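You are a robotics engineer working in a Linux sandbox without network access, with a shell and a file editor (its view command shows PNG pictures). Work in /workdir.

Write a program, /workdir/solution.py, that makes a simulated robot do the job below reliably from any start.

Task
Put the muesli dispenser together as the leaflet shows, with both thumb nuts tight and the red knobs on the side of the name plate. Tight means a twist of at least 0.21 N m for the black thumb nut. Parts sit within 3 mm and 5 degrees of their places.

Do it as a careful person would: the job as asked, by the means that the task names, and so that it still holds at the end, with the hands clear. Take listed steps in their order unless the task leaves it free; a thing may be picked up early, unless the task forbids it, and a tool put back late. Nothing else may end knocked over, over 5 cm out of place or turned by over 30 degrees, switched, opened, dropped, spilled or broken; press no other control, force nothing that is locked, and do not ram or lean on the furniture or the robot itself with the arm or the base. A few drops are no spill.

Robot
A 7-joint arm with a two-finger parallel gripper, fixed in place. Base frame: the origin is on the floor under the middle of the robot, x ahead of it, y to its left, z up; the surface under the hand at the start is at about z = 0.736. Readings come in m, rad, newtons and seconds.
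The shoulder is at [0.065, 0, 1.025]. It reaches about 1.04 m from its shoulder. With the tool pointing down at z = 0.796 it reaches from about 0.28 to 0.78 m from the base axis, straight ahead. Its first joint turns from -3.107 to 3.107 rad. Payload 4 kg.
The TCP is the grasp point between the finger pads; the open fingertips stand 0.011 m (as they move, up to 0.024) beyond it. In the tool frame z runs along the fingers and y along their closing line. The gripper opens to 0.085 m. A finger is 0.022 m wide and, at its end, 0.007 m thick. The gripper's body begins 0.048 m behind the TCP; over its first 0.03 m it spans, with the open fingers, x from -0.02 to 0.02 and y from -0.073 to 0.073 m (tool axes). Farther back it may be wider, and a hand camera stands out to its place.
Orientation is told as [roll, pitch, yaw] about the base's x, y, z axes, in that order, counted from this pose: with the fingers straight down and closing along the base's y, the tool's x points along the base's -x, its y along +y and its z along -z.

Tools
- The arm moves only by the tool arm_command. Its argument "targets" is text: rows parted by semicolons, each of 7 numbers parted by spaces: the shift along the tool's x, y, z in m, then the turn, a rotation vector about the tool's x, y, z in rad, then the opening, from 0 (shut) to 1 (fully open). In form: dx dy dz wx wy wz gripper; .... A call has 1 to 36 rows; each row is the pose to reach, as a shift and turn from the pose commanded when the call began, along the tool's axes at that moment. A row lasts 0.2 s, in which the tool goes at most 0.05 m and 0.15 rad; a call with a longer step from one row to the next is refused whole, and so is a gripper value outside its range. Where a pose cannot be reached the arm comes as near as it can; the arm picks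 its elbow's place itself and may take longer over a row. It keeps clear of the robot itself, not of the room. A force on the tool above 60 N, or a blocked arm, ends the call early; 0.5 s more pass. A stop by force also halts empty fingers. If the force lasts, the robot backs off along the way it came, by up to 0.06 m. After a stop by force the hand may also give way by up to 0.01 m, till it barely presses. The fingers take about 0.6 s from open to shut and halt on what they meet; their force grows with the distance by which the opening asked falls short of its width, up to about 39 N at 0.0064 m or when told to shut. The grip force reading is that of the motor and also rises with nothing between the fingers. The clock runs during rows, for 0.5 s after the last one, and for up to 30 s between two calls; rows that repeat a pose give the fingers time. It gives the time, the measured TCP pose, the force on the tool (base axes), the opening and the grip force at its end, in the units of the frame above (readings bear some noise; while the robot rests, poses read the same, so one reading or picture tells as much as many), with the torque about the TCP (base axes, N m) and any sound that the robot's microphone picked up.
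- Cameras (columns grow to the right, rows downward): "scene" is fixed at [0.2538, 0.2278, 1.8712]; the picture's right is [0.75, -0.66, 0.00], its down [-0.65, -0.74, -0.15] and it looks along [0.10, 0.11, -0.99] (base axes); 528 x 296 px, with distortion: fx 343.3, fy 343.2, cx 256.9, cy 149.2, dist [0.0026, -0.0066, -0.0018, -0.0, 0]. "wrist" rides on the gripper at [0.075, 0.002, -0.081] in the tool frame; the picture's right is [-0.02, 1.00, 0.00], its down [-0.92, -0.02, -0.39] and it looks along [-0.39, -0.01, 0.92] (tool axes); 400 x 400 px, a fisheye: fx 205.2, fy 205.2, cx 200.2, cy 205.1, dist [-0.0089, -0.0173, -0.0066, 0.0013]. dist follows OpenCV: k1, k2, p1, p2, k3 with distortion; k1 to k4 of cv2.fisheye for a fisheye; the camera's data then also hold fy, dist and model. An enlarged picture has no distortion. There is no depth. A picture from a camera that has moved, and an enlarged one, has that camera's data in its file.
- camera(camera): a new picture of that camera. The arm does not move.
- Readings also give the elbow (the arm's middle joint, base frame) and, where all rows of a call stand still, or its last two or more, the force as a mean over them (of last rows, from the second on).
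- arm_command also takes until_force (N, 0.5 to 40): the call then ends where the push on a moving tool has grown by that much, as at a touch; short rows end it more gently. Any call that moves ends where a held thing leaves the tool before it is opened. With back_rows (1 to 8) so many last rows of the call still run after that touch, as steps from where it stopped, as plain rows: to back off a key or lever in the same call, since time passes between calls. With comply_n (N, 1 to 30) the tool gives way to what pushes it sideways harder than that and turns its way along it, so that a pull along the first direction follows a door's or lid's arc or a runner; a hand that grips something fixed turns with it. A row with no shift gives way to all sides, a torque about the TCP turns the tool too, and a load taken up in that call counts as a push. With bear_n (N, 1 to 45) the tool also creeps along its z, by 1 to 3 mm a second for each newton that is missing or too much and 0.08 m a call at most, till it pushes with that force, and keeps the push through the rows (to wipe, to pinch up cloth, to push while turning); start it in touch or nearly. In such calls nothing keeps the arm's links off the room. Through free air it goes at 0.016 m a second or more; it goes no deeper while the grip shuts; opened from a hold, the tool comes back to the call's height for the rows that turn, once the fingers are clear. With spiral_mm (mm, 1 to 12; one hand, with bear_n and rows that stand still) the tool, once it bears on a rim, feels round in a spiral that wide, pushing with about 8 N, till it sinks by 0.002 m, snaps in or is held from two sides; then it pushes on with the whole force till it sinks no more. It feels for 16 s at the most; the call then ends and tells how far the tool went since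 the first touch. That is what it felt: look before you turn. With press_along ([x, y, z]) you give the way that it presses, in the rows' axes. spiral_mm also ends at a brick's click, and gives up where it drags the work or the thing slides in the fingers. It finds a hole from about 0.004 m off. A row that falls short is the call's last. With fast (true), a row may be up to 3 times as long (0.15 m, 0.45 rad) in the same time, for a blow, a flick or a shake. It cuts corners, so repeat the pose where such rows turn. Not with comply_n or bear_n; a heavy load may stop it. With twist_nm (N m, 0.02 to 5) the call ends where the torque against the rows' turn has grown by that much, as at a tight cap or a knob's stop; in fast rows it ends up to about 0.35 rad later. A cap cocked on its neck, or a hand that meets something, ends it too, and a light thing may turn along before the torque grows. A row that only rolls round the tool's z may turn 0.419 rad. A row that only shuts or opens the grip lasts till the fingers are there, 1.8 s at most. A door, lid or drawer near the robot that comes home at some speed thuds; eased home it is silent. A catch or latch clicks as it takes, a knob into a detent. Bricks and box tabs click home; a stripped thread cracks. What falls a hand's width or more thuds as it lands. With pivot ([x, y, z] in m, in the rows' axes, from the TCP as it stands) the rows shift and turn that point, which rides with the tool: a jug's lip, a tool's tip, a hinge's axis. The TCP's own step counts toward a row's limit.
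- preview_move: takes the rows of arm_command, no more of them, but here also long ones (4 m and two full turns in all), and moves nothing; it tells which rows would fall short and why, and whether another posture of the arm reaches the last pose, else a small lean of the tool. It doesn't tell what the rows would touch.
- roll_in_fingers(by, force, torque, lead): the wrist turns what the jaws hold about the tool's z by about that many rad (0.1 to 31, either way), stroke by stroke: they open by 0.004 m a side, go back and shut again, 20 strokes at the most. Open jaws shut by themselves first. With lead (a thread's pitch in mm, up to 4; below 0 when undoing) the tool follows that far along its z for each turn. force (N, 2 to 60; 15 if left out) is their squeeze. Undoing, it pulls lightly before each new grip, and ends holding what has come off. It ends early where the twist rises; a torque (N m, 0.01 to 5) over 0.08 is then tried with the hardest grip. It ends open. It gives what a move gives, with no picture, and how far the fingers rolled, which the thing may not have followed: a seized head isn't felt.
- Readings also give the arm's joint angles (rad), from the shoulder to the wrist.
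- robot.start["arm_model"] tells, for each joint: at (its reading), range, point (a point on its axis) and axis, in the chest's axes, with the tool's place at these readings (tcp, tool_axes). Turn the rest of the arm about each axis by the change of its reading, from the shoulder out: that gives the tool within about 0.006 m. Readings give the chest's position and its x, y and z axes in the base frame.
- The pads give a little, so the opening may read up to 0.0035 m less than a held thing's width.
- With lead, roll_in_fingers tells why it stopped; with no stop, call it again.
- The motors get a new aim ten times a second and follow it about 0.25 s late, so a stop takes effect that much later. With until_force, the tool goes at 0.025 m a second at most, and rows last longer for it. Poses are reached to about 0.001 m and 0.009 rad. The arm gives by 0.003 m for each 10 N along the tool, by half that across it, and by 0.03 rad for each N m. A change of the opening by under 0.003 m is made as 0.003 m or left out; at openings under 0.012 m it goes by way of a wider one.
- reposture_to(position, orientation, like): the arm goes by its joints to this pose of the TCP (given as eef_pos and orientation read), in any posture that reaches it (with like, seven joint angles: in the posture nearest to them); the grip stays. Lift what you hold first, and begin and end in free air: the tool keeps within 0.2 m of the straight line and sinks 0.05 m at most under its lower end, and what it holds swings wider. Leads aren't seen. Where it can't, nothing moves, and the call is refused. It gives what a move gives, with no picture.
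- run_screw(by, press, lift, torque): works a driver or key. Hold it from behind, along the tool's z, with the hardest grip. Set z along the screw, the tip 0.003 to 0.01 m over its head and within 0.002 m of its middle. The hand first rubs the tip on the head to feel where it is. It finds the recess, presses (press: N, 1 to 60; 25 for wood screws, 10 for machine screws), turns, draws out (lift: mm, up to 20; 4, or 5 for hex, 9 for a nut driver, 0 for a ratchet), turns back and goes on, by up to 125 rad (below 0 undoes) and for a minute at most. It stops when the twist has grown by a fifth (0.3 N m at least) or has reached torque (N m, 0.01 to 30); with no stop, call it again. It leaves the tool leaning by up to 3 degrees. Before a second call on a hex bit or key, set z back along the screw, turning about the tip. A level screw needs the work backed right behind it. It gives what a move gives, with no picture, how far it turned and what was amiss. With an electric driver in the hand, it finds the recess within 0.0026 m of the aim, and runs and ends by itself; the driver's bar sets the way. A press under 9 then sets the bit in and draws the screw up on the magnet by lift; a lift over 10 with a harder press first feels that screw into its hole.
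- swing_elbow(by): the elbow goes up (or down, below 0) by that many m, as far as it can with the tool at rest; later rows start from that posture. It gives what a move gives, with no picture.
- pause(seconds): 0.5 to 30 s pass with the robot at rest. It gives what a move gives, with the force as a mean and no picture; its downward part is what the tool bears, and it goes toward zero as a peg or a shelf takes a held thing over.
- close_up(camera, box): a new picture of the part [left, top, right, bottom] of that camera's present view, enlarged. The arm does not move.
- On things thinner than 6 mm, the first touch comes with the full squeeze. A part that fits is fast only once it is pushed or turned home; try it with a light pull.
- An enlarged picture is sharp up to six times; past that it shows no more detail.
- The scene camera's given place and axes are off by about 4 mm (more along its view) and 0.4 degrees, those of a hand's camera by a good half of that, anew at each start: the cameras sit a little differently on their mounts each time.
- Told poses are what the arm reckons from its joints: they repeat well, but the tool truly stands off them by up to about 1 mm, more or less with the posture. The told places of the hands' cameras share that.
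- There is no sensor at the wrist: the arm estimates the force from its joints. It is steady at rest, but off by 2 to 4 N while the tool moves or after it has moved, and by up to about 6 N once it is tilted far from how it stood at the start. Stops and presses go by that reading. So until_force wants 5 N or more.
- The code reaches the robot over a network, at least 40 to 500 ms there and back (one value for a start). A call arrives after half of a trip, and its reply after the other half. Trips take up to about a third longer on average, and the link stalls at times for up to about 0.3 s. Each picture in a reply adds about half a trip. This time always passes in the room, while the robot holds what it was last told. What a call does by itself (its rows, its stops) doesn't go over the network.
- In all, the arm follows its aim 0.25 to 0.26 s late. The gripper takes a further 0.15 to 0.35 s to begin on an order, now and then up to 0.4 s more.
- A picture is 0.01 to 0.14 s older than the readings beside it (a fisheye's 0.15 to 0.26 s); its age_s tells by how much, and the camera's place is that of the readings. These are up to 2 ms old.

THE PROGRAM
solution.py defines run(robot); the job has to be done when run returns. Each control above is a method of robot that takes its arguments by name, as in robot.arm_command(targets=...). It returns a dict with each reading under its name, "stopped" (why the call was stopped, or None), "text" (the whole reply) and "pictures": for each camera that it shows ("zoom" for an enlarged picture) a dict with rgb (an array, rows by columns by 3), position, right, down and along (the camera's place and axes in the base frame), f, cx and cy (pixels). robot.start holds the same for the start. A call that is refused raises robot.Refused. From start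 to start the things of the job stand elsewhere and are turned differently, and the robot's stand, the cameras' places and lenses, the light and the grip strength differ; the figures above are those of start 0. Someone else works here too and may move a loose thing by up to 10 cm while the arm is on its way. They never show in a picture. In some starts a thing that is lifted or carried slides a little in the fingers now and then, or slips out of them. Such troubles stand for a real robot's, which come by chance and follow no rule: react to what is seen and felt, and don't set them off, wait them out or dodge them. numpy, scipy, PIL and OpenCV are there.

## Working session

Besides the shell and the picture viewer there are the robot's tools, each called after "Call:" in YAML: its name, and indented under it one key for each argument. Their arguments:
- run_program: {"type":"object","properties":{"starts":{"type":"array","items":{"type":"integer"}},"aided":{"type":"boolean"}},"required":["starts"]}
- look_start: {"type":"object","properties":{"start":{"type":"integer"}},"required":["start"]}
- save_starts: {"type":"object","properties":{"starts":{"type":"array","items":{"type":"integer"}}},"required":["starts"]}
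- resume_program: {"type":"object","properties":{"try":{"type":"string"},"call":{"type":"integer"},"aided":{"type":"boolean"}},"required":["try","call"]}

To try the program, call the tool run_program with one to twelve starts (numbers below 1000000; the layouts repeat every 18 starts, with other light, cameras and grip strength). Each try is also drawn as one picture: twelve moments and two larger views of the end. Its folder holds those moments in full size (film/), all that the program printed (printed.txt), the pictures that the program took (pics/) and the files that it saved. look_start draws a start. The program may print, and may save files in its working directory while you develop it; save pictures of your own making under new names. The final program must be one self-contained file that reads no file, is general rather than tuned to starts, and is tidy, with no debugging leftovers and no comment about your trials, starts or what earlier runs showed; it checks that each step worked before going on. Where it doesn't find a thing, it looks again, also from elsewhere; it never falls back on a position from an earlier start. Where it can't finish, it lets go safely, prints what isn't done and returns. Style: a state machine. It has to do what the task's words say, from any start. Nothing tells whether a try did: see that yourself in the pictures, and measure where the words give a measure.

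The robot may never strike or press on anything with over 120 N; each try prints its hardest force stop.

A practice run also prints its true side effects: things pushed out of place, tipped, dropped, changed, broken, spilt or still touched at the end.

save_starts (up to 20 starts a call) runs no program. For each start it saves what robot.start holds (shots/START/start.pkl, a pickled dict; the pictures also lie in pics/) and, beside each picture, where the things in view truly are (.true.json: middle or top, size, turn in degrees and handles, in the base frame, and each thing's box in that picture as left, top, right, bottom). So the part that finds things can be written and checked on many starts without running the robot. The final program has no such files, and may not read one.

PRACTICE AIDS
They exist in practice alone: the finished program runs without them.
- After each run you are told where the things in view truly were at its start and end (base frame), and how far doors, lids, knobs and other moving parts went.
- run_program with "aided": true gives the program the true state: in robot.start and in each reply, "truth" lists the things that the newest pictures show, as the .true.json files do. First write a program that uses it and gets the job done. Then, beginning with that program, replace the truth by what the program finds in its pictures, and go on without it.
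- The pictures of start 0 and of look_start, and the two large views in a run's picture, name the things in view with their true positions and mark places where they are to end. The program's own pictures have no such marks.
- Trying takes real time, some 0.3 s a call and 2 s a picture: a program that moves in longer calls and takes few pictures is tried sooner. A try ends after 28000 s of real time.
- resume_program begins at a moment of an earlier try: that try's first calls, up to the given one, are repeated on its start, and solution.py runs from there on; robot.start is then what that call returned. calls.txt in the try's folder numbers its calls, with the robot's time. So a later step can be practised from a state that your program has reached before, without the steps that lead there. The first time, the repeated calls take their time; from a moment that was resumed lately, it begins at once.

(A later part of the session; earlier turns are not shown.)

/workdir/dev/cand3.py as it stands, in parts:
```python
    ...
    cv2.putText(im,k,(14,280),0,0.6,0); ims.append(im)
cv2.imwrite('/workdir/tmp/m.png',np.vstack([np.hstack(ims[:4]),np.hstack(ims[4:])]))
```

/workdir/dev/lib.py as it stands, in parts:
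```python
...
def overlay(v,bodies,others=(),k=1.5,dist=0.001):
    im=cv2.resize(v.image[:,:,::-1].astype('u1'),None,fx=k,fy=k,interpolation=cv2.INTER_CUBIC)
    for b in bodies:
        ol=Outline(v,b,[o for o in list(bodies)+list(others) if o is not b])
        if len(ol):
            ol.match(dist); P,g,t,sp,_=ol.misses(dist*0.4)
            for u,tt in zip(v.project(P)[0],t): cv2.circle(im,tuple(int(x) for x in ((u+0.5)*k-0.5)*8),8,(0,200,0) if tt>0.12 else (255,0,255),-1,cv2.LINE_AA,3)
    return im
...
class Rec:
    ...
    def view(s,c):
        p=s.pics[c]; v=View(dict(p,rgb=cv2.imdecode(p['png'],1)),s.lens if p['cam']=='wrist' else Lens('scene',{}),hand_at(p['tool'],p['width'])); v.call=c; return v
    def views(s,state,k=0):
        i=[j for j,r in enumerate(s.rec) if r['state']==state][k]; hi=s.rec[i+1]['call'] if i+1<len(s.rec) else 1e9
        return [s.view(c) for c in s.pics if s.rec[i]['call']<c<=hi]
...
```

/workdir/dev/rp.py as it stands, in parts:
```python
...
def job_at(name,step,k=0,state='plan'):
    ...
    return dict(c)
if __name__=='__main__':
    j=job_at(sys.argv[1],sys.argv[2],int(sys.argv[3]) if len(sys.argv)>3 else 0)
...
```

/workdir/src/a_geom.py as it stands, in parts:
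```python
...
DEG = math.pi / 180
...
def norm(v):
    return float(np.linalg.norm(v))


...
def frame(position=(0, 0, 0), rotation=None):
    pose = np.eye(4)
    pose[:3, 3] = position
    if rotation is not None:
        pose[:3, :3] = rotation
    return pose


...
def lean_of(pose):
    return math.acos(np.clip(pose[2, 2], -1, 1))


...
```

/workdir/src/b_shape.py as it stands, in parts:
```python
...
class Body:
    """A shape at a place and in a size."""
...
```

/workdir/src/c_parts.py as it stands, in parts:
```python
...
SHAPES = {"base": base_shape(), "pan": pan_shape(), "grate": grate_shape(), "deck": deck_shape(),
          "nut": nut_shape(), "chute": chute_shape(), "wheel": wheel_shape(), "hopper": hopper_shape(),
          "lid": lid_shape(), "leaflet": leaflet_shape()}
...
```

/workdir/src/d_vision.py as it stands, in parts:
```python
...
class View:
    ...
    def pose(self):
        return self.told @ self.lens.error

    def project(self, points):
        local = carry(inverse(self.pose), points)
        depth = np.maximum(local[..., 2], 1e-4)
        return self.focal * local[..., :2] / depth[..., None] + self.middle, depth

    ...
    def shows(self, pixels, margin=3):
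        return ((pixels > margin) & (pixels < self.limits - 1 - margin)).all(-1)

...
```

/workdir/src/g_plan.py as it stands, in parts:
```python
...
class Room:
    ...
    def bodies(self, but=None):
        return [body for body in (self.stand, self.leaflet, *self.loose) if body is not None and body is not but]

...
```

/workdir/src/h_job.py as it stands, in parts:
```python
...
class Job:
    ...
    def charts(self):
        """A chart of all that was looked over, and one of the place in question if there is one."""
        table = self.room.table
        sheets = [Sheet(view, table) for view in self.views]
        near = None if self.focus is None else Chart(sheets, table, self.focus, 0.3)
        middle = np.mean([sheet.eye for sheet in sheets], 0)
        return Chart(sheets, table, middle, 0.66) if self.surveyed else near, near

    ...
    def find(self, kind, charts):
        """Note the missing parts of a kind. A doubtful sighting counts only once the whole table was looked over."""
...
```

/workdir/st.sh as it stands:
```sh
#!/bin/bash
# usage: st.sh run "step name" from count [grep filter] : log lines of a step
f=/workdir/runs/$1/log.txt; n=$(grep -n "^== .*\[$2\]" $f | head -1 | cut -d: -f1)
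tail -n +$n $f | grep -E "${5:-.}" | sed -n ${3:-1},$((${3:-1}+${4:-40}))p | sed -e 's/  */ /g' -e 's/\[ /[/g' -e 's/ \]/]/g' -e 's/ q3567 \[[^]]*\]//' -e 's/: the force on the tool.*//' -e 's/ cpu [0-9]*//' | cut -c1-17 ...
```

Call:
run_program:
  starts: [144,145,146,147,148,150,152,153]
  aided: true

```text
start 144: the program ran to its end; ended at 2657 s after 1307 calls; force stops 0; side effects: md lid0 was dropped, not set down; md hopper0 was dropped, not set down; md lid1 was dropped, not set down; md chute1 was dropped, not set down; picture: runs/019_start144/film.png
truly, at the start (base frame, m): muesli dispenser base middle [0.434, 0.416, 0.81], turned -33.0 degrees; crumb pan middle [0.097, 0.465, 0.745], turned -49.0 degrees; wire grate middle [0.521, 0.098, 0.752], turned -58.0 degrees; dispenser deck middle [0.334, 0.282, 0.741], turned 160.0 degrees; portion chute middle [0.324, 0.624, 0.781], turned -127.0 degrees; paddle wheel middle [0.055, 0.697, 0.754], turned -166.0 degrees; muesli hopper middle [0.216, 0.684, 0.804], turned -48.0 degrees; muesli hopper lid middle [0.201, 0.55, 0.754], turned -2.0 degrees; portion chute middle [0.683, 0.059, 0.781], turned -175.0 degrees; paddle wheel middle [0.56, 0.211, 0.754], turned -144.0 degrees; muesli hopper middle [0.8, 0.356, 0.804], turned 71.0 degrees; muesli hopper lid middle [0.727, 0.189, 0.754], turned 24.0 degrees; black thumb nut middle [0.154, 0.764, 0.744], turned 10.0 degrees; black thumb nut middle [0.446, 0.047, 0.744], turned -69.0 degrees; muesli dispenser leaflet middle [0.627, 0.625, 0.871], turned -43.0 degrees
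truly, at the end (base frame, m): muesli dispenser base middle [0.434, 0.416, 0.81], turned -33.0 degrees; crumb pan middle [0.433, 0.416, 0.759], turned -33.0 degrees; wire grate middle [0.433, 0.417, 0.77], turned -33.0 degrees; dispenser deck middle [0.433, 0.417, 0.87], turned 147.0 degrees; portion chute middle [0.384, 0.449, 0.892], turned 147.0 degrees; paddle wheel middle [0.475, 0.374, 0.901], turned -33.0 degrees; muesli hopper middle [0.383, 0.447, 0.982], turned -98.0 degrees; muesli hopper lid middle [0.411, 0.589, 0.754], turned -95.0 degrees; portion chute middle [0.482, 0.385, 0.892], turned 147.0 degrees; paddle wheel middle [0.376, 0.437, 0.901], turned -33.0 degrees; muesli hopper middle [0.482, 0.386, 0.994], turned -140.0 degrees; muesli hopper lid middle [0.53, 0.451, 0.769], turned 25.0 degrees; black thumb nut middle [0.77, 0.33, 0.744], turned 44.0 degrees; black thumb nut middle [0.321, 0.49, 0.891], turned 172.0 degrees
bring: test drop
bring: test drop
The fingers slip on the left nut before the twist reads 0.25 N m.
bring: test drop
find_parts: not in sight: nut
find_parts: not in sight: nut
plan: there is no way to take the right nut
approach: the arm fell short
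find_parts: not in sight: nut
bring: test drop
bring: test drop
bring: test drop
bring: test drop
approach: the hopper is not where it was
bring: the arm fell short
check: the left lid is not seen in its place
check: the left lid is not seen in its place
plan: there is no way to take the left lid
check: the left lid is not seen in its place
plan: there is no way to take the left lid
plan: there is no way to take the right lid
plan: there is no way to take the right lid
plan: there is no way to take the right lid
plan: there is no way to take the right lid
plan: there is no way to take the right lid
The dispenser is put together.

start 145: the program ran to its end; ended at 1955 s after 970 calls; force stops 0; side effects: md hopper1 was dropped, not set down; md pan was dropped, not set down; md deck was dropped, not set down; picture: runs/019_start145/film.png
truly, at the start (base frame, m): muesli dispenser base middle [0.602, 0.315, 0.819], turned 31.0 degrees; crumb pan middle [0.231, 0.412, 0.756], turned -56.0 degrees; wire grate middle [0.694, -0.062, 0.762], turned -51.0 degrees; dispenser deck middle [0.411, 0.195, 0.752], turned -49.0 degrees; portion chute middle [0.421, 0.425, 0.791], turned -147.0 degrees; paddle wheel middle [0.076, 0.602, 0.765], turned -68.0 degrees; muesli hopper middle [0.472, 0.543, 0.813], turned -89.0 degrees; muesli hopper lid middle [0.322, 0.548, 0.764], turned -147.0 degrees; portion chute middle [0.806, 0.276, 0.791], turned -70.0 degrees; paddle wheel middle [0.772, 0.078, 0.765], turned -52.0 degrees; muesli hopper middle [0.877, 0.143, 0.813], turned 96.0 degrees; muesli hopper lid middle [0.674, 0.177, 0.764], turned -36.0 degrees; black thumb nut middle [0.185, 0.645, 0.755], turned 96.0 degrees; black thumb nut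 middle [0.577, 0.061, 0.755], turned 110.0 degrees
truly, at the end (base frame, m): muesli dispenser base middle [0.602, 0.315, 0.819], turned 31.0 degrees; crumb pan middle [0.601, 0.314, 0.769], turned -149.0 degrees; wire grate middle [0.603, 0.315, 0.78], turned -150.0 degrees; dispenser deck middle [0.602, 0.315, 0.879], turned 31.0 degrees; portion chute middle [0.553, 0.286, 0.901], turned 31.0 degrees; paddle wheel middle [0.658, 0.333, 0.91], turned -149.0 degrees; muesli hopper middle [0.553, 0.285, 1.001], turned -133.0 degrees; muesli hopper lid middle [0.653, 0.346, 1.077], turned -146.0 degrees; portion chute middle [0.652, 0.345, 0.901], turned -149.0 degrees; paddle wheel middle [0.56, 0.274, 0.91], turned 31.0 degrees; muesli hopper middle [0.652, 0.345, 1.001], turned 79.0 degrees; muesli hopper lid middle [0.553, 0.286, 1.077], turned -21.0 degrees; black thumb nut middle [0.488, 0.247, 0.9], turned -135.0 degrees; black thumb nut middle [0.621, 0.071, 0.755], turned 68.0 degrees
bring: test drop
bring: test drop
bring: test drop
The fingers slip on the left nut before the twist reads 0.25 N m.
grasp: the fingers missed
find_parts: not in sight: nut
approach: the nut is not where it was
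approach: the nut is not where it was
find_parts: not in sight: nut
approach: the nut is not where it was
bring: test drop
bring: test drop
bring: test drop
find_parts: not in sight: hopper
bring: test drop
The dispenser is put together.

start 146: the program ran to its end; ended at 1514 s after 872 calls; force stops 0; side effects: md grate was dropped, not set down; md lid1 was dropped, not set down; md chute0 was dropped, not set down; picture: runs/019_start146/film.png
truly, at the start (base frame, m): muesli dispenser base middle [0.57, 0.038, 0.813], turned -103.0 degrees; crumb pan middle [0.45, 0.322, 0.751], turned -105.0 degrees; wire grate middle [0.371, -0.254, 0.758], turned -86.0 degrees; dispenser deck middle [0.418, 0.037, 0.747], turned -95.0 degrees; portion chute middle [0.716, 0.034, 0.785], turned 5.0 degrees; paddle wheel middle [0.573, 0.387, 0.76], turned 5.0 degrees; muesli hopper middle [0.716, 0.23, 0.808], turned 161.0 degrees; muesli hopper lid middle [0.589, 0.253, 0.76], turned -108.0 degrees; portion chute middle [0.709, -0.136, 0.785], turned -140.0 degrees; paddle wheel middle [0.598, -0.507, 0.76], turned 113.0 degrees; muesli hopper middle [0.641, -0.251, 0.808], turned -115.0 degrees; muesli hopper lid middle [0.484, -0.258, 0.76], turned 11.0 degrees; black thumb nut middle [0.713, 0.399, 0.75], turned 121.0 degrees; black thumb nut middle [0.529, -0.376, 0.75], turned 56.0 degrees
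truly, at the end (base frame, m): muesli dispenser base middle [0.57, 0.038, 0.813], turned -103.0 degrees; crumb pan middle [0.569, 0.037, 0.764], turned -103.0 degrees; wire grate middle [0.57, 0.037, 0.775], turned -103.0 degrees; dispenser deck middle [0.57, 0.037, 0.872], turned -103.0 degrees; portion chute middle [0.557, -0.017, 0.893], turned 77.0 degrees; paddle wheel middle [0.571, 0.095, 0.902], turned -103.0 degrees; muesli hopper middle [0.558, -0.017, 0.991], turned 77.0 degrees; muesli hopper lid middle [0.559, -0.016, 1.066], turned -160.0 degrees; portion chute middle [0.582, 0.092, 0.893], turned -103.0 degrees; paddle wheel middle [0.544, -0.013, 0.902], turned -103.0 degrees; muesli hopper middle [0.582, 0.091, 0.991], turned -83.0 degrees; muesli hopper lid middle [0.583, 0.091, 1.066], turned 57.0 degrees; black thumb nut middle [0.599, 0.164, 0.891], turned -114.0 degrees
bring: test drop
bring: test drop
The fingers slip on the left nut before the twist reads 0.25 N m.
bring: test drop
plan: there is no way to take the right nut
plan: there is no way to take the right nut
plan: there is no way to take the right nut
bring: test drop
bring: test drop
bring: stopped in row 14: the held thing left the tool; the commanded pose is now the measured one
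bring: test drop
bring: test drop
lift: stopped in row 6: the held thing left the tool; the commanded pose is now the measured one
bring: test drop
bring: test drop
The dispenser is put together.

start 147: the program ran to its end; ended at 1406 s after 839 calls; force stops 0; side effects: none; picture: runs/019_start147/film.png
truly, at the start (base frame, m): muesli dispenser base middle [0.636, 0.243, 0.819], turned -86.0 degrees; crumb pan middle [0.286, 0.353, 0.757], turned -66.0 degrees; wire grate middle [0.568, -0.138, 0.764], turned -57.0 degrees; dispenser deck middle [0.465, 0.116, 0.754], turned -77.0 degrees; portion chute middle [0.248, 0.616, 0.791], turned -79.0 degrees; paddle wheel middle [0.527, 0.494, 0.766], turned 39.0 degrees; muesli hopper middle [0.434, 0.697, 0.813], turned 120.0 degrees; muesli hopper lid middle [0.425, 0.428, 0.766], turned -61.0 degrees; portion chute middle [0.688, -0.244, 0.791], turned 43.0 degrees; paddle wheel middle [0.731, -0.144, 0.766], turned -33.0 degrees; muesli hopper middle [0.815, 0.105, 0.813], turned -50.0 degrees; muesli hopper lid middle [0.919, -0.18, 0.766], turned 179.0 degrees; black thumb nut middle [0.443, 0.569, 0.756], turned 117.0 degrees; black thumb nut middle [0.669, 0.011, 0.756], turned 69.0 degrees
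truly, at the end (base frame, m): 
approach: the pan is not where it was
bring: test drop
bring: test drop
bring: test drop
The fingers slip on the left nut before the twist reads 0.25 N m.
bring: test drop
find_parts: not in sight: nut
find_parts: not in sight: nut
find_parts: not in sight: nut
find_parts: not in sight: nut
find_parts: not in sight: nut
find_parts: not in sight: nut
find_parts: not in sight: nut
bring: test drop
plan: there is no way to take the right chute
plan: there is no way to take the right chute
plan: there is no way to take the right chute
plan: there is no way to take the right chute
plan: there is no way to take the right chute
grasp: something is in the fingers' way
grasp: something is in the fingers' way
grasp: something is in the fingers' way
grasp: something is in the fingers' way
grasp: something is in the fingers' way
bring: test drop
bring: test drop
insert: the base is not where it was
The dispenser is put together.

start 148: the program ran to its end; ended at 1231 s after 703 calls; force stops 0; side effects: md grate was dropped, not set down; picture: runs/019_start148/film.png
truly, at the start (base frame, m): muesli dispenser base middle [0.46, -0.241, 0.816], turned -97.0 degrees; crumb pan middle [0.354, 0.087, 0.754], turned -109.0 degrees; wire grate middle [0.261, -0.562, 0.761], turned -99.0 degrees; dispenser deck middle [0.307, -0.195, 0.751], turned 78.0 degrees; portion chute middle [0.607, -0.19, 0.788], turned -176.0 degrees; paddle wheel middle [0.509, 0.279, 0.763], turned -169.0 degrees; muesli hopper middle [0.667, 0.062, 0.81], turned -14.0 degrees; muesli hopper lid middle [0.498, 0.029, 0.763], turned 71.0 degrees; portion chute middle [0.595, -0.347, 0.788], turned 138.0 degrees; paddle wheel middle [0.397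, -0.606, 0.763], turned -97.0 degrees; muesli hopper middle [0.456, -0.722, 0.81], turned 61.0 degrees; muesli hopper lid middle [0.425, -0.472, 0.763], turned -105.0 degrees; black thumb nut middle [0.613, -0.064, 0.753], turned -6.0 degrees; black thumb nut middle [0.554, -0.518, 0.753], turned -136.0 degrees; muesli dispenser leaflet middle [0.784, -0.299, 0.889], turned -98.0 degrees
truly, at the end (base frame, m): muesli dispenser base middle [0.46, -0.241, 0.816], turned -97.0 degrees; crumb pan middle [0.46, -0.242, 0.768], turned -96.0 degrees; wire grate middle [0.335, -0.35, 0.761], turned -100.0 degrees; dispenser deck middle [0.459, -0.242, 0.874], turned 83.0 degrees; portion chute middle [0.466, -0.187, 0.895], turned -97.0 degrees; paddle wheel middle [0.451, -0.185, 0.903], turned -97.0 degrees; muesli hopper middle [0.667, 0.062, 0.81], turned -14.0 degrees; muesli hopper lid middle [0.498, 0.029, 0.763], turned 71.0 degrees; portion chute middle [0.631, -0.293, 0.773], turned 93.0 degrees; paddle wheel middle [0.395, -0.608, 0.763], turned -102.0 degrees; muesli hopper middle [0.468, -0.187, 0.991], turned -162.0 degrees; muesli hopper lid middle [0.468, -0.187, 1.065], turned -78.0 degrees; black thumb nut middle [0.475, -0.114, 0.894], turned -170.0 degrees; black thumb nut middle [0.445, -0.368, 0.894], turned -20.0 degrees
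lift: stopped in row 6: the held thing left the tool; the commanded pose is now the measured one
bring: test drop
plan: there is no way to take the grate
plan: there is no way to take the grate
plan: there is no way to take the grate
plan: there is no way to take the grate
lift: stopped in row 6: the held thing left the tool; the commanded pose is now the measured one
The fingers slip on the left nut before the twist reads 0.25 N m.
bring: test drop
bring: test drop
bring: stopped in row 13: the held thing left the tool; the commanded pose is now the measured one
plan: there is no way to take the right chute
plan: there is no way to take the right chute
find_parts: not in sight: chute
find_parts: not in sight: chute
plan: there is no way to take the right chute
bring: test drop
The dispenser is put together.

start 150: the program ran to its end; ended at 2024 s after 963 calls; force stops 0; side effects: md chute0 was dropped, not set down; md hopper0 was dropped, not set down; md deck was dropped, not set down; md lid1 was dropped, not set down; md grate was dropped, not set down; picture: runs/019_start150/film.png
truly, at the start (base frame, m): muesli dispenser base middle [0.487, 0.25, 0.819], turned -62.0 degrees; crumb pan middle [0.145, 0.415, 0.757], turned -56.0 degrees; wire grate middle [0.634, -0.143, 0.763], turned -45.0 degrees; dispenser deck middle [0.358, 0.12, 0.753], turned -45.0 degrees; portion chute middle [0.585, 0.377, 0.791], turned 67.0 degrees; paddle wheel middle [0.544, 0.457, 0.766], turned 122.0 degrees; muesli hopper middle [0.393, 0.573, 0.813], turned -56.0 degrees; muesli hopper lid middle [0.316, 0.457, 0.765], turned -50.0 degrees; portion chute middle [0.824, -0.172, 0.791], turned -125.0 degrees; paddle wheel middle [0.728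, 0.22, 0.766], turned -107.0 degrees; muesli hopper middle [0.873, -0.012, 0.813], turned -122.0 degrees; muesli hopper lid middle [0.601, 0.044, 0.765], turned -44.0 degrees; black thumb nut middle [0.184, 0.526, 0.756], turned 148.0 degrees; black thumb nut middle [0.505, -0.064, 0.756], turned 170.0 degrees
truly, at the end (base frame, m): muesli dispenser base middle [0.486, 0.25, 0.819], turned -62.0 degrees; crumb pan middle [0.485, 0.25, 0.77], turned -62.0 degrees; wire grate middle [0.484, 0.252, 0.781], turned -62.0 degrees; dispenser deck middle [0.485, 0.249, 0.876], turned -62.0 degrees; portion chute middle [0.46, 0.298, 0.897], turned 118.0 degrees; paddle wheel middle [0.502, 0.194, 0.906], turned -62.0 degrees; muesli hopper middle [0.512, 0.201, 0.994], turned 142.0 degrees; muesli hopper lid middle [0.46, 0.299, 1.068], turned -69.0 degrees; portion chute middle [0.512, 0.201, 0.897], turned -62.0 degrees; paddle wheel middle [0.449, 0.292, 0.906], turned -62.0 degrees; muesli hopper middle [0.46, 0.299, 0.994], turned -83.0 degrees; muesli hopper lid middle [0.513, 0.201, 1.068], turned -81.0 degrees; black thumb nut middle [0.545, 0.136, 0.895], turned 93.0 degrees; black thumb nut middle [0.426, 0.363, 0.895], turned -152.0 degrees
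bring: stopped in row 23: the held thing left the tool; the commanded pose is now the measured one
bring: test drop
align: the part has slid too far in the fingers
bring: test drop
The fingers slip on the left nut before the twist reads 0.25 N m.
The fingers slip on the right nut before the twist reads 0.25 N m.
bring: test drop
plan: there is no way to take the right chute
bring: test drop
bring: test drop
bring: test drop
bring: test drop
lift: stopped in row 6: the held thing left the tool; the commanded pose is now the measured one
bring: test drop
bring: stopped in row 9: the held thing left the tool; the commanded pose is now the measured one
bring: test drop
The dispenser is put together.

start 152: the program ran to its end; ended at 1640 s after 865 calls; force stops 0; side effects: md hopper0 on the floor; md hopper0 was dropped, not set down; md deck was dropped, not set down; md lid0 was dropped, not set down; picture: runs/019_start152/film.png
truly, at the start (base frame, m): muesli dispenser base middle [0.522, 0.229, 0.809], turned -45.0 degrees; crumb pan middle [0.233, 0.308, 0.748], turned -43.0 degrees; wire grate middle [0.615, -0.05, 0.755], turned 102.0 degrees; dispenser deck middle [0.4, 0.105, 0.745], turned 138.0 degrees; portion chute middle [0.632, 0.35, 0.782], turned 100.0 degrees; paddle wheel middle [0.235, 0.483, 0.757], turned -49.0 degrees; muesli hopper middle [0.266, 0.626, 0.803], turned -128.0 degrees; muesli hopper lid middle [0.386, 0.457, 0.757], turned -39.0 degrees; portion chute middle [0.703, 0.226, 0.782], turned -73.0 degrees; paddle wheel middle [0.754, -0.196, 0.757], turned 85.0 degrees; muesli hopper middle [0.928, -0.05, 0.803], turned -33.0 degrees; muesli hopper lid middle [0.79, 0.09, 0.757], turned -63.0 degrees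; black thumb nut middle [0.481, 0.625, 0.748], turned -139.0 degrees; black thumb nut middle [0.745, -0.02, 0.748], turned -90.0 degrees
truly, at the end (base frame, m): muesli dispenser base middle [0.522, 0.229, 0.809], turned -45.0 degrees; crumb pan middle [0.523, 0.229, 0.762], turned -45.0 degrees; wire grate middle [0.523, 0.229, 0.772], turned 135.0 degrees; dispenser deck middle [0.521, 0.229, 0.866], turned 135.0 degrees; portion chute middle [0.483, 0.267, 0.886], turned 135.0 degrees; paddle wheel middle [0.474, 0.258, 0.895], turned -46.0 degrees; muesli hopper middle [-0.39, 1.0, 0.047], turned 53.0 degrees; muesli hopper lid middle [0.561, 0.191, 1.054], turned 48.0 degrees; portion chute middle [0.56, 0.19, 0.886], turned -45.0 degrees; paddle wheel middle [0.551, 0.182, 0.895], turned -45.0 degrees; muesli hopper middle [0.56, 0.19, 0.981], turned 1.0 degrees; muesli hopper lid middle [0.79, 0.09, 0.757], turned -63.0 degrees; black thumb nut middle [0.611, 0.14, 0.885], turned 177.0 degrees; black thumb nut middle [0.433, 0.318, 0.885], turned 114.0 degrees
bring: test drop
bring: test drop
The fingers slip on the left nut before the twist reads 0.25 N m.
bring: test drop
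The fingers slip on the right nut before the twist reads 0.25 N m.
bring: test drop
lift: stopped in row 7: the held thing left the tool; the commanded pose is now the measured one
bring: test drop
find_parts: not in sight: hopper
find_parts: not in sight: hopper
find_parts: not in sight: hopper
find_parts: not in sight: hopper
find_parts: not in sight: hopper
find_parts: not in sight: hopper
find_parts: not in sight: hopper
bring: test drop
plan: there is no way to take the right lid
The dispenser is put together.

start 153: the program ran to its end; ended at 2042 s after 1211 calls; force stops 0; side effects: md nut0 on the floor; md lid1 on the floor; picture: runs/019_start153/film.png
truly, at the start (base frame, m): muesli dispenser base middle [0.551, 0.161, 0.814], turned -74.0 degrees; crumb pan middle [0.311, 0.406, 0.75], turned -79.0 degrees; wire grate middle [0.5, -0.266, 0.756], turned 150.0 degrees; dispenser deck middle [0.375, 0.012, 0.746], turned 109.0 degrees; portion chute middle [0.692, 0.16, 0.785], turned 39.0 degrees; paddle wheel middle [0.478, 0.545, 0.759], turned -80.0 degrees; muesli hopper middle [0.62, 0.495, 0.808], turned 138.0 degrees; muesli hopper lid middle [0.484, 0.38, 0.758], turned -74.0 degrees; portion chute middle [0.681, -0.082, 0.785], turned -76.0 degrees; paddle wheel middle [0.67, -0.331, 0.759], turned -176.0 degrees; muesli hopper middle [0.79, -0.195, 0.808], turned 138.0 degrees; muesli hopper lid middle [0.561, -0.073, 0.758], turned -71.0 degrees; black thumb nut middle [0.327, 0.634, 0.749], turned -59.0 degrees; black thumb nut middle [0.738, -0.055, 0.749], turned -44.0 degrees
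truly, at the end (base frame, m): muesli dispenser base middle [0.551, 0.161, 0.814], turned -74.0 degrees; crumb pan middle [0.55, 0.161, 0.763], turned -74.0 degrees; wire grate middle [0.551, 0.161, 0.774], turned 106.0 degrees; dispenser deck middle [0.552, 0.161, 0.874], turned 106.0 degrees; portion chute middle [0.569, 0.106, 0.896], turned 106.0 degrees; paddle wheel middle [0.524, 0.212, 0.905], turned -74.0 degrees; muesli hopper middle [0.568, 0.105, 0.996], turned 53.0 degrees; muesli hopper lid middle [0.535, 0.216, 1.073], turned -113.0 degrees; portion chute middle [0.536, 0.215, 0.896], turned -74.0 degrees; paddle wheel middle [0.556, 0.102, 0.905], turned 106.0 degrees; muesli hopper middle [0.536, 0.215, 0.996], turned 137.0 degrees; black thumb nut middle [0.513, 0.289, 0.893], turned 61.0 degrees
bring: test drop
bring: test drop
find_parts: not in sight: nut
find_parts: not in sight: nut
find_parts: not in sight: nut
find_parts: not in sight: nut
find_parts: not in sight: nut
find_parts: not in sight: nut
lift: the part is caught
find_parts: not in sight: nut
find_parts: not in sight: nut
approach: the nut is not where it was
find_parts: not in sight: nut
find_parts: not in sight: nut
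find_parts: not in sight: nut
bring: test drop
bring: test drop
bring: test drop
bring: test drop
plan: there is no way to take the left lid
align: the arm fell short
plan: there is no way to take the right lid
bring: test drop
plan: there is no way to take the right lid
find_parts: not in sight: lid
plan: there is no way to take the right lid
The dispenser is put together.
```

```bash
cd /workdir; ./st.sh 019_start145 "right nut" 1 32 "TROUBLE|NEWPLACE|found|fit_part|== (survey|look)|SKIP"; cat dev/det.py; sed -n 150,292p src/d_vision.py
```

```text
 fit_part66 nut 0.32/290 moved [-0.3 -0. -2.2] [-0. -1.2 -0.] true [-677.3 159.8 4.1] tilt 180/90.0 yaw 4.0 
 fit_part67 nut 0.24/584 moved [2.2 -0.4 0.2] [-0.3 -1.9 0.] true [-676. 161.3 4.] tilt 180/90.0 yaw -14.1 
!! TROUBLE grasp right nut the fingers missed
== look_about [right nut] call 317
== survey [right nut] call 323
!! TROUBLE find_parts right nut not in sight: nut
== survey [right nut] call 352
 found nut [-66.1 230.4 759.1] lean 90 share 0.40
 fit_part69 nut 0.29/294 moved [-3. 0.5 -0.3] [0.8 4.5 -0.] true [-685.3 160.9 4.1] tilt 180/90.0 yaw -4.0 
 fit_part70 nut 0.28/586 moved [-0.5 -4.2 -3.7] [-1.9 0.8 1.1] true [-682. 159.1 0.1] tilt 180/88.1 yaw -12.1 LOOSE
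!! TROUBLE approach right nut the nut is not where it was
== look_about [right nut] call 386
== survey [right nut] call 392
 found nut [-168.6 431.5 759.1] lean 90 share 0.40
 fit_part72 nut 0.13/240 moved [-0.1 -0. 1.1] [-0. -0.6 -0.] true [-790.5 361.2 4.1] tilt 180/90.0 yaw 4.4 
!! TROUBLE approach right nut the nut is not where it was
== look_about [right nut] call 425
== survey [right nut] call 431
!! TROUBLE find_parts right nut not in sight: nut
 REFUSED reposture_to it found no way there; nothing moved
== look_about [right nut] call 460
== survey [right nut] call 466
 found nut [-59.7 231.2 759.1] lean 90 share 0.42
 fit_part74 nut 0.28/286 moved [1.6 0.3 0.1] [0.5 -3.1 -0.] true [-679.9 161. 4.] tilt 180/90.0 yaw -3.4 
!! TROUBLE approach right nut the nut is not where it was
## SKIP right nut
 fit_part75 chute 0.99/592 moved [0.3 -0.2 0.] [-0. 0. -0.] true [1. -0.4 -1.1] tilt 0/0.0 yaw -0.4 
 fit_part76 chute 0.98/1158 moved [0.1 -0.1 0.] [-0. -0. 0.] true [0.9 -0.4 -1.1] tilt 0/0.0 yaw -0.4 
 fit_part86 chute 0.92/584 moved [-0.3 0.3 0.1] [0. 0. 0.6] true [1. -0.6 -1.] tilt 0/0.0 yaw -0.6 
 fit_part87 chute 0.93/260 moved [-0.1 -0. -0.] [0. -0. 0.1] true [0.9 -0.5 -1.1] tilt 0/0.0 yaw -0.5 
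 fit_part88 chute 0.96/530 moved [-0.1 -0. -0.] [0. -0. -0.] true [0.9 -0.4 -1.1] tilt 0/0.0 yaw -0.5 
## NEWPLACE hopper [882. 135. 813.] yaw 88.0 tilt 0 call 543
!! TROUBLE bring right chute test drop
from lib import *
for nm in sys.argv[1:]:
    R=Rec(nm); r=R.at('find_parts'); j=Job.__new__(Job); j.room=Room(r['table']); j.views=R.views('survey'); j.focus=None; j.steps=leaflet_steps(); j.built={'base':np.eye(4)}; j.mirages=[]
    t0=time.time(); j.middle_bearing=lambda: bearing_of(np.mean([v.hand.position for v in j.views],0))[0]; j.find_base()
    s=['leaf %.0f'%(norm(j.room.leaflet.centre-B(r['leaflet']).centre)*1e3)]; j.room.stand=B(r['stand']); ch=j.chart()
    for k in ("deck", "pan", "grate", "hopper", "lid", "chute", "wheel", "nut"):
        s+=['%s %.2f/%.0f'%(k[:2],f.share,1e3*min(norm(f.body.centre-t['centre']) for n,t in R.d['truth'][k] if n<60)) for f in j.find(k,ch)]
    print(nm[-3:],*s,'t%.0f'%(time.time()-t0),flush=True)
            beyond = np.max([np.roll(rows, -k, 1) for k in range(1, band + 1)], 0)
            rows = rows * (beyond < rows / 2) * (rows > rows.max(1, keepdims=True) / 2)
            rows[:, -band:] = 0
            peaks[self.outward == side, ::side] = rows
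        fine = np.clip((left - right) / (2 * np.minimum(left - 2 * mid + right, -1e-6)), -0.5, 0.5)
        best = np.argsort(-peaks, axis=1)[:, :4]
        peaks = np.take_along_axis(peaks, best, 1)
        self.strength = peaks / (peaks + 0.12) * np.sqrt(peaks / (peaks[:, :1] + 1e-9))
        self.found = (pixels * self.normals).sum(1)[:, None] + best + np.take_along_axis(fine, best, 1) - span + 1

    def misses(self, blur):
        """For each point: pixels to its edge, the trust in that edge, and pixels gained per shift."""
        view = self.view
        points = self.body.point(self.local)
        pixels, depth = view.project(points)
        gaps = self.found - (pixels * self.normals).sum(1)[:, None]
        spread = np.maximum(blur * view.focal / depth, 0.7)
        trust = self.strength * np.exp(-0.5 * (gaps / spread[:, None]) ** 2)
        best = trust.argmax(1)[:, None]
        trust = np.take_along_axis(trust, best, 1)[:, 0]
        slope = np.column_stack([self.normals * view.focal, -((pixels - view.middle) * self.normals).sum(1)])
        slope = slope / depth[:, None] @ view.pose[:3, :3].T
        return points, np.take_along_axis(gaps, best, 1)[:, 0], trust, spread, slope


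def twist_columns(pose, points, slope):
    """Pixels gained per shift and turn of a frame, in its own axes."""
    return np.hstack([slope @ pose[:3, :3], np.cross(points - pose[:3, 3], slope) @ pose[:3, :3]])


def twisted(pose, twist):
    return pose @ frame(twist[:3], turn(twist[3:6]))


def narrowing(widest, finest):
    """Search distances for the rounds of a fit."""
    return np.geomspace(widest, finest, 2 + int(math.log(widest / finest) / 0.42))


def outlines_of(body, views, others, distance):
    outlines = [outline for outline in (Outline(view, body, others) for view in views) if len(outline) > 3]
    for outline in outlines:
        outline.match(distance)
    return outlines


class Fit:
    """A body drawn onto the edges in some views, and the share of its outline that was found there.

    The body may shift along and turn about the axes of a frame, and grow, by about the seven freedoms.
    """

    def __init__(self, body, views, others, about, freedom, widest=4 * MM, finest=0.0):
        self.body = body = body.at(body.pose)
        finest = max(finest, body.shape.blur * MM)
        self.share, self.trust, self.count = 0.0, 0.0, 0
        rider, moved = inverse(about) @ body.pose, np.zeros(7)
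        stiffness = np.diag(np.maximum(freedom, 1e-7) ** -2.0)
        for distance in narrowing(widest, finest):
            outlines = outlines_of(body, views, others, distance)
            # Points on one edge err together, so many of them tell little more than a few.
            weight = 40 / (40 + sum(map(len, outlines))) * distance / finest
            for _ in range(3 if outlines else 0):
                normal, pull, trusts = stiffness.copy(), -stiffness @ moved, []
                for outline in outlines:
                    points, gaps, trust, spread, slope = outline.misses(distance * 0.4)
                    growth = ((points - body.position) * slope).sum(1) / body.size
                    columns = np.column_stack([twist_columns(about, points, slope), growth])
                    weighted = columns.T * (weight * trust / spread ** 2)
                    normal, pull = normal + weighted @ columns, pull + weighted @ gaps
                    trusts.extend(trust)
                step = np.linalg.solve(normal, pull)
                about, moved = twisted(about, step), moved + step
                body.pose, body.size = about @ rider, body.size + step[6]
                self.share, self.count = float(np.mean(np.array(trusts) > 0.12)), len(trusts)
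                self.trust = float(np.mean(trusts))


def best_seen(fits):
    return max(fits, key=lambda fit: fit.share + fit.trust)


def likelier(expected, other, margin=0.1):
    """The expected fit, unless the other one is clearly better seen."""
    margin *= 2 if other.body.shape.glossy else 1
    return other if other.share > expected.share + margin and other.trust > 1.03 * expected.trust else expected


def slides(held, pinch):
    """Small moves that a pinched part may have made: down, swung between the pads, or sagged across them."""
    step = min(5 * MM / np.linalg.norm(held.corners() - pinch[:3, 3], axis=1).max(), 7 * DEG)
    axes = (X, Y) if KINDS[held.kind].sags else (Y,)
    turns = [frame(rotation=turn(axis * step * times)) for axis in axes for times in (1, -1, 3, -3)]
    return [frame(-UP * drop * MM) for drop in (3.5, 7, 10.5, 14)] + [pinch @ by @ inverse(pinch) for by in turns]


def fit_in_fingers(held, pinch, freedom, views, others):
    """A fit of a held part near to how it was gripped, or else where it has slid to; and whether it has."""
    widest = max(4 * MM, 0.07 * held.reach)
    fit = first = Fit(held, views, others, pinch, freedom, widest)
    for _ in range(3):
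        if fit.share > 0.82:
            break
        tries = [Fit(held.at(by @ held.pose), views, others, pinch, freedom, widest) for by in slides(held, pinch)]
        slid = best_seen(tries + [Fit(held, views, others, pinch, 3 * np.array(freedom), 2 * widest)])
        if likelier(fit, slid, 0.06) is fit:
            break
        fit, held = slid, slid.body
    return fit, fit is not first


def calibrate(lens, bodies, views, others):
    """Find how the camera sits, and the common size and table height of bodies seen from several sides."""
    first_view = 8 + 3 * len(bodies)
    freedom = np.concatenate([[3 * MM] * 3, [0.005] * 3, [0.05, 0.01], [0.01, 0.01, 0.1] * len(bodies),
                              ([0.35 * MM] * 3 + [0.001] * 3) * len(views)])
    moved = np.zeros(len(freedom))
    moved[:6] = *lens.error[:3, 3], *turn_vector(lens.error[:3, :3])
    for distance in narrowing(12 * MM, 0.7 * MM):
        outlines = [outline for body in bodies for outline in
                    outlines_of(body, views, [b for b in bodies + others if b is not body], distance)]
        for _ in range(4):
            normal, pull = np.diag(freedom ** -2), -moved / freedom ** 2
            for outline in outlines:
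                body, view = outline.body, outline.view
                points, gaps, trust, spread, slope = outline.misses(distance * 0.4)
                camera = -twist_columns(view.pose, points, slope)
                own = twist_columns(frame(body.position), points, slope)
                growth = ((points - body.position) * slope).sum(1) / body.size
                columns = np.column_stack([camera, growth, own[:, [2, 0, 1, 5]], camera])
                index = np.r_[0:8, 8 + 3 * bodies.index(body) + np.arange(3),
                              first_view + 6 * views.index(view) + np.arange(6)]
                weighted = columns.T * (0.5 * trust / spread ** 2)
                normal[np.ix_(index, index)] += weighted @ columns
                pull[index] += weighted @ gaps
            step = np.linalg.solve(normal, pull)
            moved += step
            lens.error = twisted(lens.error, step)
            for body, (x, y, yaw) in zip(bodies, step[8:first_view].reshape(-1, 3)):
                body.pose = frame(body.position + (x, y, step[7]), turn(UP * yaw) @ body.pose[:3, :3])
                body.size += step[6]
            for view, twist in zip(views, step[first_view:].reshape(-1, 6)):
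                view.told = twisted(view.told, twist)
```

```bash
cd /workdir/dev && cat > fd.py <<'E'
from rp import *
def at_find(name,step,k):
    j=job_at(name,step,k,'find_parts'); R=j.R; i=[n for n,r in enumerate(R.rec) if r is j.r][0]
    prev=[n for n in range(i) if R.rec[n]['state'] in('survey','look_about')]
    def vs(n): return [R.view(c) for c in R.pics if R.rec[n]['call']<c<=R.rec[n+1]['call']]
    j.surveyed=R.rec[prev[-1]]['state']=='survey'; j.views=vs(prev[-1])
    if j.surveyed and j.focus is not None: j.views=vs(prev[-2])[:3]+j.views
    return j
def truths(j,kind):
    c=j.r['call']; T=[]
    for n,t in j.R.d['truth'][kind][::-1]:
        if j.views[0].call-2<=n<=c and all(norm(np.array(t['centre'])-o['centre'])>0.01 for o in T): T.append(t)
    return T
def crops(j,p,rad,bodies=(),n=4):
    vs=sorted([v for v in j.views if v.shows(v.project(np.array([p]))[0])[0]],key=lambda v:norm((v.pose[:3,3]-p)[:2]))[:n]; out=[]
    for v in vs:
        u,d=v.project(np.array([p])); r=rad*v.focal/d[0]; k=150/r
        im=overlay(v,bodies,[b for b in j.room.bodies() if norm(b.centre-p)>0.02],k=min(k,4)); s=k/min(k,4); u=u[0]*min(k,4)
        out.append(cv2.warpAffine(im,np.array([[s,0,150-s*u[0]],[0,s,150-s*u[1]]]),(300,300)))
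    return np.hstack(out+[np.zeros((300,300,3),'u1')]*(n-len(out)))
if __name__=='__main__':
    rows=[]
    for a in sys.argv[1:]:
        name,step,k=a.split(':'); j=at_find(name,step,int(k)); kind=j.step.kind
        known=[b for b in j.room.loose if b.kind==kind]; t0=time.time()
        T=[t for t in truths(j,kind) if all(norm(b.centre-t['centre'])>0.02 for b in known) and not (t['tilt']<2 and t['centre'][2]>j.room.table+0.11)]
        F=j.find(kind,j.charts())
        print(a,'surv',j.surveyed,'true',[(t['centre'],t['tilt']) for t in T],'found',[(f.body.centre,round(lean_of(f.body.pose)/DEG),round(f.share,2)) for f in F],'t%.0f'%(time.time()-t0),flush=True)
        for t in T[:1]: rows.append(crops(j,np.array(t['centre']),max(Body(kind,SHAPES[kind],frame(),1).reach*1.2,0.05),[f.body for f in F]))
    if rows: cv2.imwrite('/workdir/tmp/m.png',np.vstack(rows))
E
cd ..; for s in 144 145 146 147 153; do echo $s; grep -E "DROP .*nut|NEWPLACE nut.* 7[0-9][0-9]\.\]|found nut|TROUBLE.*nut" runs/019_start$s/log.txt | sed -e 's/  */ /g' -e 's/!! TROUBLE//' -e 's/## //' | cut -c1-70 | sed -n 3,9p; done
```

```text
144
DROP left nut share 0.50 height 172 at [462.3 174.6 916.6]
 bring left nut test drop
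NEWPLACE nut [462. 174. 744.] yaw -34.0 tilt 0 call 420
 found nut [462.5 174.5 744.4] lean 0 share 0.85 cpu 0
DROP right nut share 0.85 height 173 at [515.1 431.2 918.8]
 bring right nut test drop
 find_parts right nut not in sight: nut
145
DROP left nut share 0.00 height 60 at [576.1 60.6 814.1]
 bring left nut test drop
NEWPLACE nut [621. 71. 755.] yaw 68.0 tilt 180 call 231
 found nut [-57.3 232.8 759.1] lean 90 share 0.40 cpu 5
 grasp right nut the fingers missed
 find_parts right nut not in sight: nut
 found nut [-66.1 230.4 759.1] lean 90 share 0.40 cpu 1
146
DROP right nut share 0.99 height 171 at [551. -80.2 921.5]
 bring right nut test drop
NEWPLACE nut [654. -26. 750.] yaw -98.0 tilt 180 call 247
 found nut [583.9 196.9 744.9] lean 89 share 0.64 cpu 8
 plan right nut there is no way to take the right nut
 found nut [582.8 197.2 744.7] lean 91 share 0.51 cpu 7
 plan right nut there is no way to take the right nut
147
DROP left nut share 0.63 height 169 at [677.1 163.1 925.3]
 bring left nut test drop
NEWPLACE nut [762. 305. 756.] yaw -33.0 tilt 0 call 242
 found nut [760.9 305.8 757. ] lean 2 share 0.72 cpu 2
DROP right nut share 0.51 height 170 at [545.8 448. 926.7]
 bring right nut test drop
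NEWPLACE nut [566. 483. 756.] yaw -126.0 tilt 180 call 311
153
DROP left nut share 0.26 height 161 at [326.5 633.8 909.6]
 bring left nut test drop
 find_parts left nut not in sight: nut
 find_parts left nut not in sight: nut
 find_parts left nut not in sight: nut
 find_parts left nut not in sight: nut
 find_parts left nut not in sight: nut
```

```bash
cd /workdir/dev && python3 fd.py "019_start145:left nut:0" "019_start146:right nut:0" "019_start147:right nut:0" "019_start144:right nut:1" | cut -c1-300; sed -n 95,150p ../src/d_vision.py
```

```text
019_start145:left nut:0 surv False true [([0.621, 0.071, 0.755], 180)] found [] t4
019_start146:right nut:0 surv False true [([0.654, -0.026, 0.75], 180)] found [] t4
019_start147:right nut:0 surv False true [([0.566, 0.483, 0.756], 180)] found [] t4
019_start144:right nut:1 surv True true [] found [] t7

        def both_sides(bodies, times=1):
            found = view.first_hits(np.vstack([pixels - times * step, pixels + times * step]), bodies)
            return found[0].reshape(2, -1), found[1].reshape(2, -1)

        own, own_paint = both_sides([body])
        rest, rest_paint = both_sides(others)
        paint = np.where(own < rest, own_paint, rest_paint)
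        slack = 4 * MM + np.sqrt(2 * np.abs(radii[index, 0]) * np.linalg.norm(step, axis=1) * depth / view.focal)
        behind = own.max(0) > distance + slack
        painted = (own_paint[0] != own_paint[1]) & (np.abs(own - distance).min(0) < slack)
        covered = np.minimum(rest, both_sides([view.hand], 5)[0]).min(0) < distance - slack
        drawn = shape.always[index] & ((own.min(0) > distance - slack) | body.seen_through(eye, points))
        keep = (behind & (own.min(0) < distance + slack) | painted | drawn) & ~covered
        keep &= drawn | (paint != DARK).any(0)
        dark, red = (paint == DARK).astype(int) - (paint == WHITE), (paint == RED).astype(int)
        self.index = index[keep]
        self.local, self.normals = body.local(points[keep]), normals[keep]
        self.lighter = np.sign(dark[0] - dark[1])[keep]
        self.redder = np.where(self.lighter == 0, (red[1] - red[0])[keep], 0)
        self.outward = np.zeros(len(self.local), int)
        if shape.glossy:
            plain = [(both_sides(others, times)[1] == PLAIN).all(0) for times in (5, 10, 15, 20)]
            self.outward = self.lighter * np.all(plain, 0)[keep]
        self.found = self.strength = None

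    def __len__(self):
        return len(self.local)

    def contrasts(self, span):
        """How much of the expected contrast there is at each pixel step across each edge point."""
        pixels = self.view.project(self.body.point(self.local))[0]
        across = pixels[:, None] + self.normals[:, None] * np.arange(-span - 1, span + 2)[:, None]
        run = (self.normals[:, ::-1] * (1, -1))[:, None]
        colours = sum(self.view.colours(across + run * k) for k in (-2.4, -1.2, 0, 1.2, 2.4)) / 5
        light = cv2.blur(colours.mean(2), (15, 1), borderType=cv2.BORDER_REPLICATE)[:, 1:-1] + 25
        change = (colours[:, 2:] - colours[:, :-2]) / light[..., None]
        contrast = np.sqrt(change.mean(2) ** 2 + 3 * change.var(2))
        redness = change[..., 0] - change[..., 1:].mean(2)
        contrast = np.where(self.redder[:, None] != 0, 1.5 * self.redder[:, None] * redness, contrast)
        lighter = (self.lighter - self.outward)[:, None]
        contrast = np.where(lighter != 0, lighter * change[..., 0], contrast)
        return pixels, contrast * self.view.shows(across[:, 1:-1], 1)

    def match(self, distance):
        """Note the strongest picture edges within that distance of each edge point."""
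        scale = self.view.focal / np.median(self.view.project(self.body.point(self.local))[1])
        band = int(np.clip(9 * MM * scale, 4, 20)) if self.outward.any() else 0
        span = int(np.clip(distance * scale, 4, 40)) + band
        pixels, contrast = self.contrasts(span)
        left, mid, right = contrast[:, :-2], contrast[:, 1:-1], contrast[:, 2:]
        peaks = np.where((mid >= left) & (mid > right) & (mid > 0.035), mid, 0)
        for side in SIDES if band else ():
            # A glossy thing is full of glints; the last strong edge before the plain ground is its rim.
            rows = peaks[self.outward == side, ::side]
            beyond = np.max([np.roll(rows, -k, 1) for k in range(1, band + 1)], 0)
```

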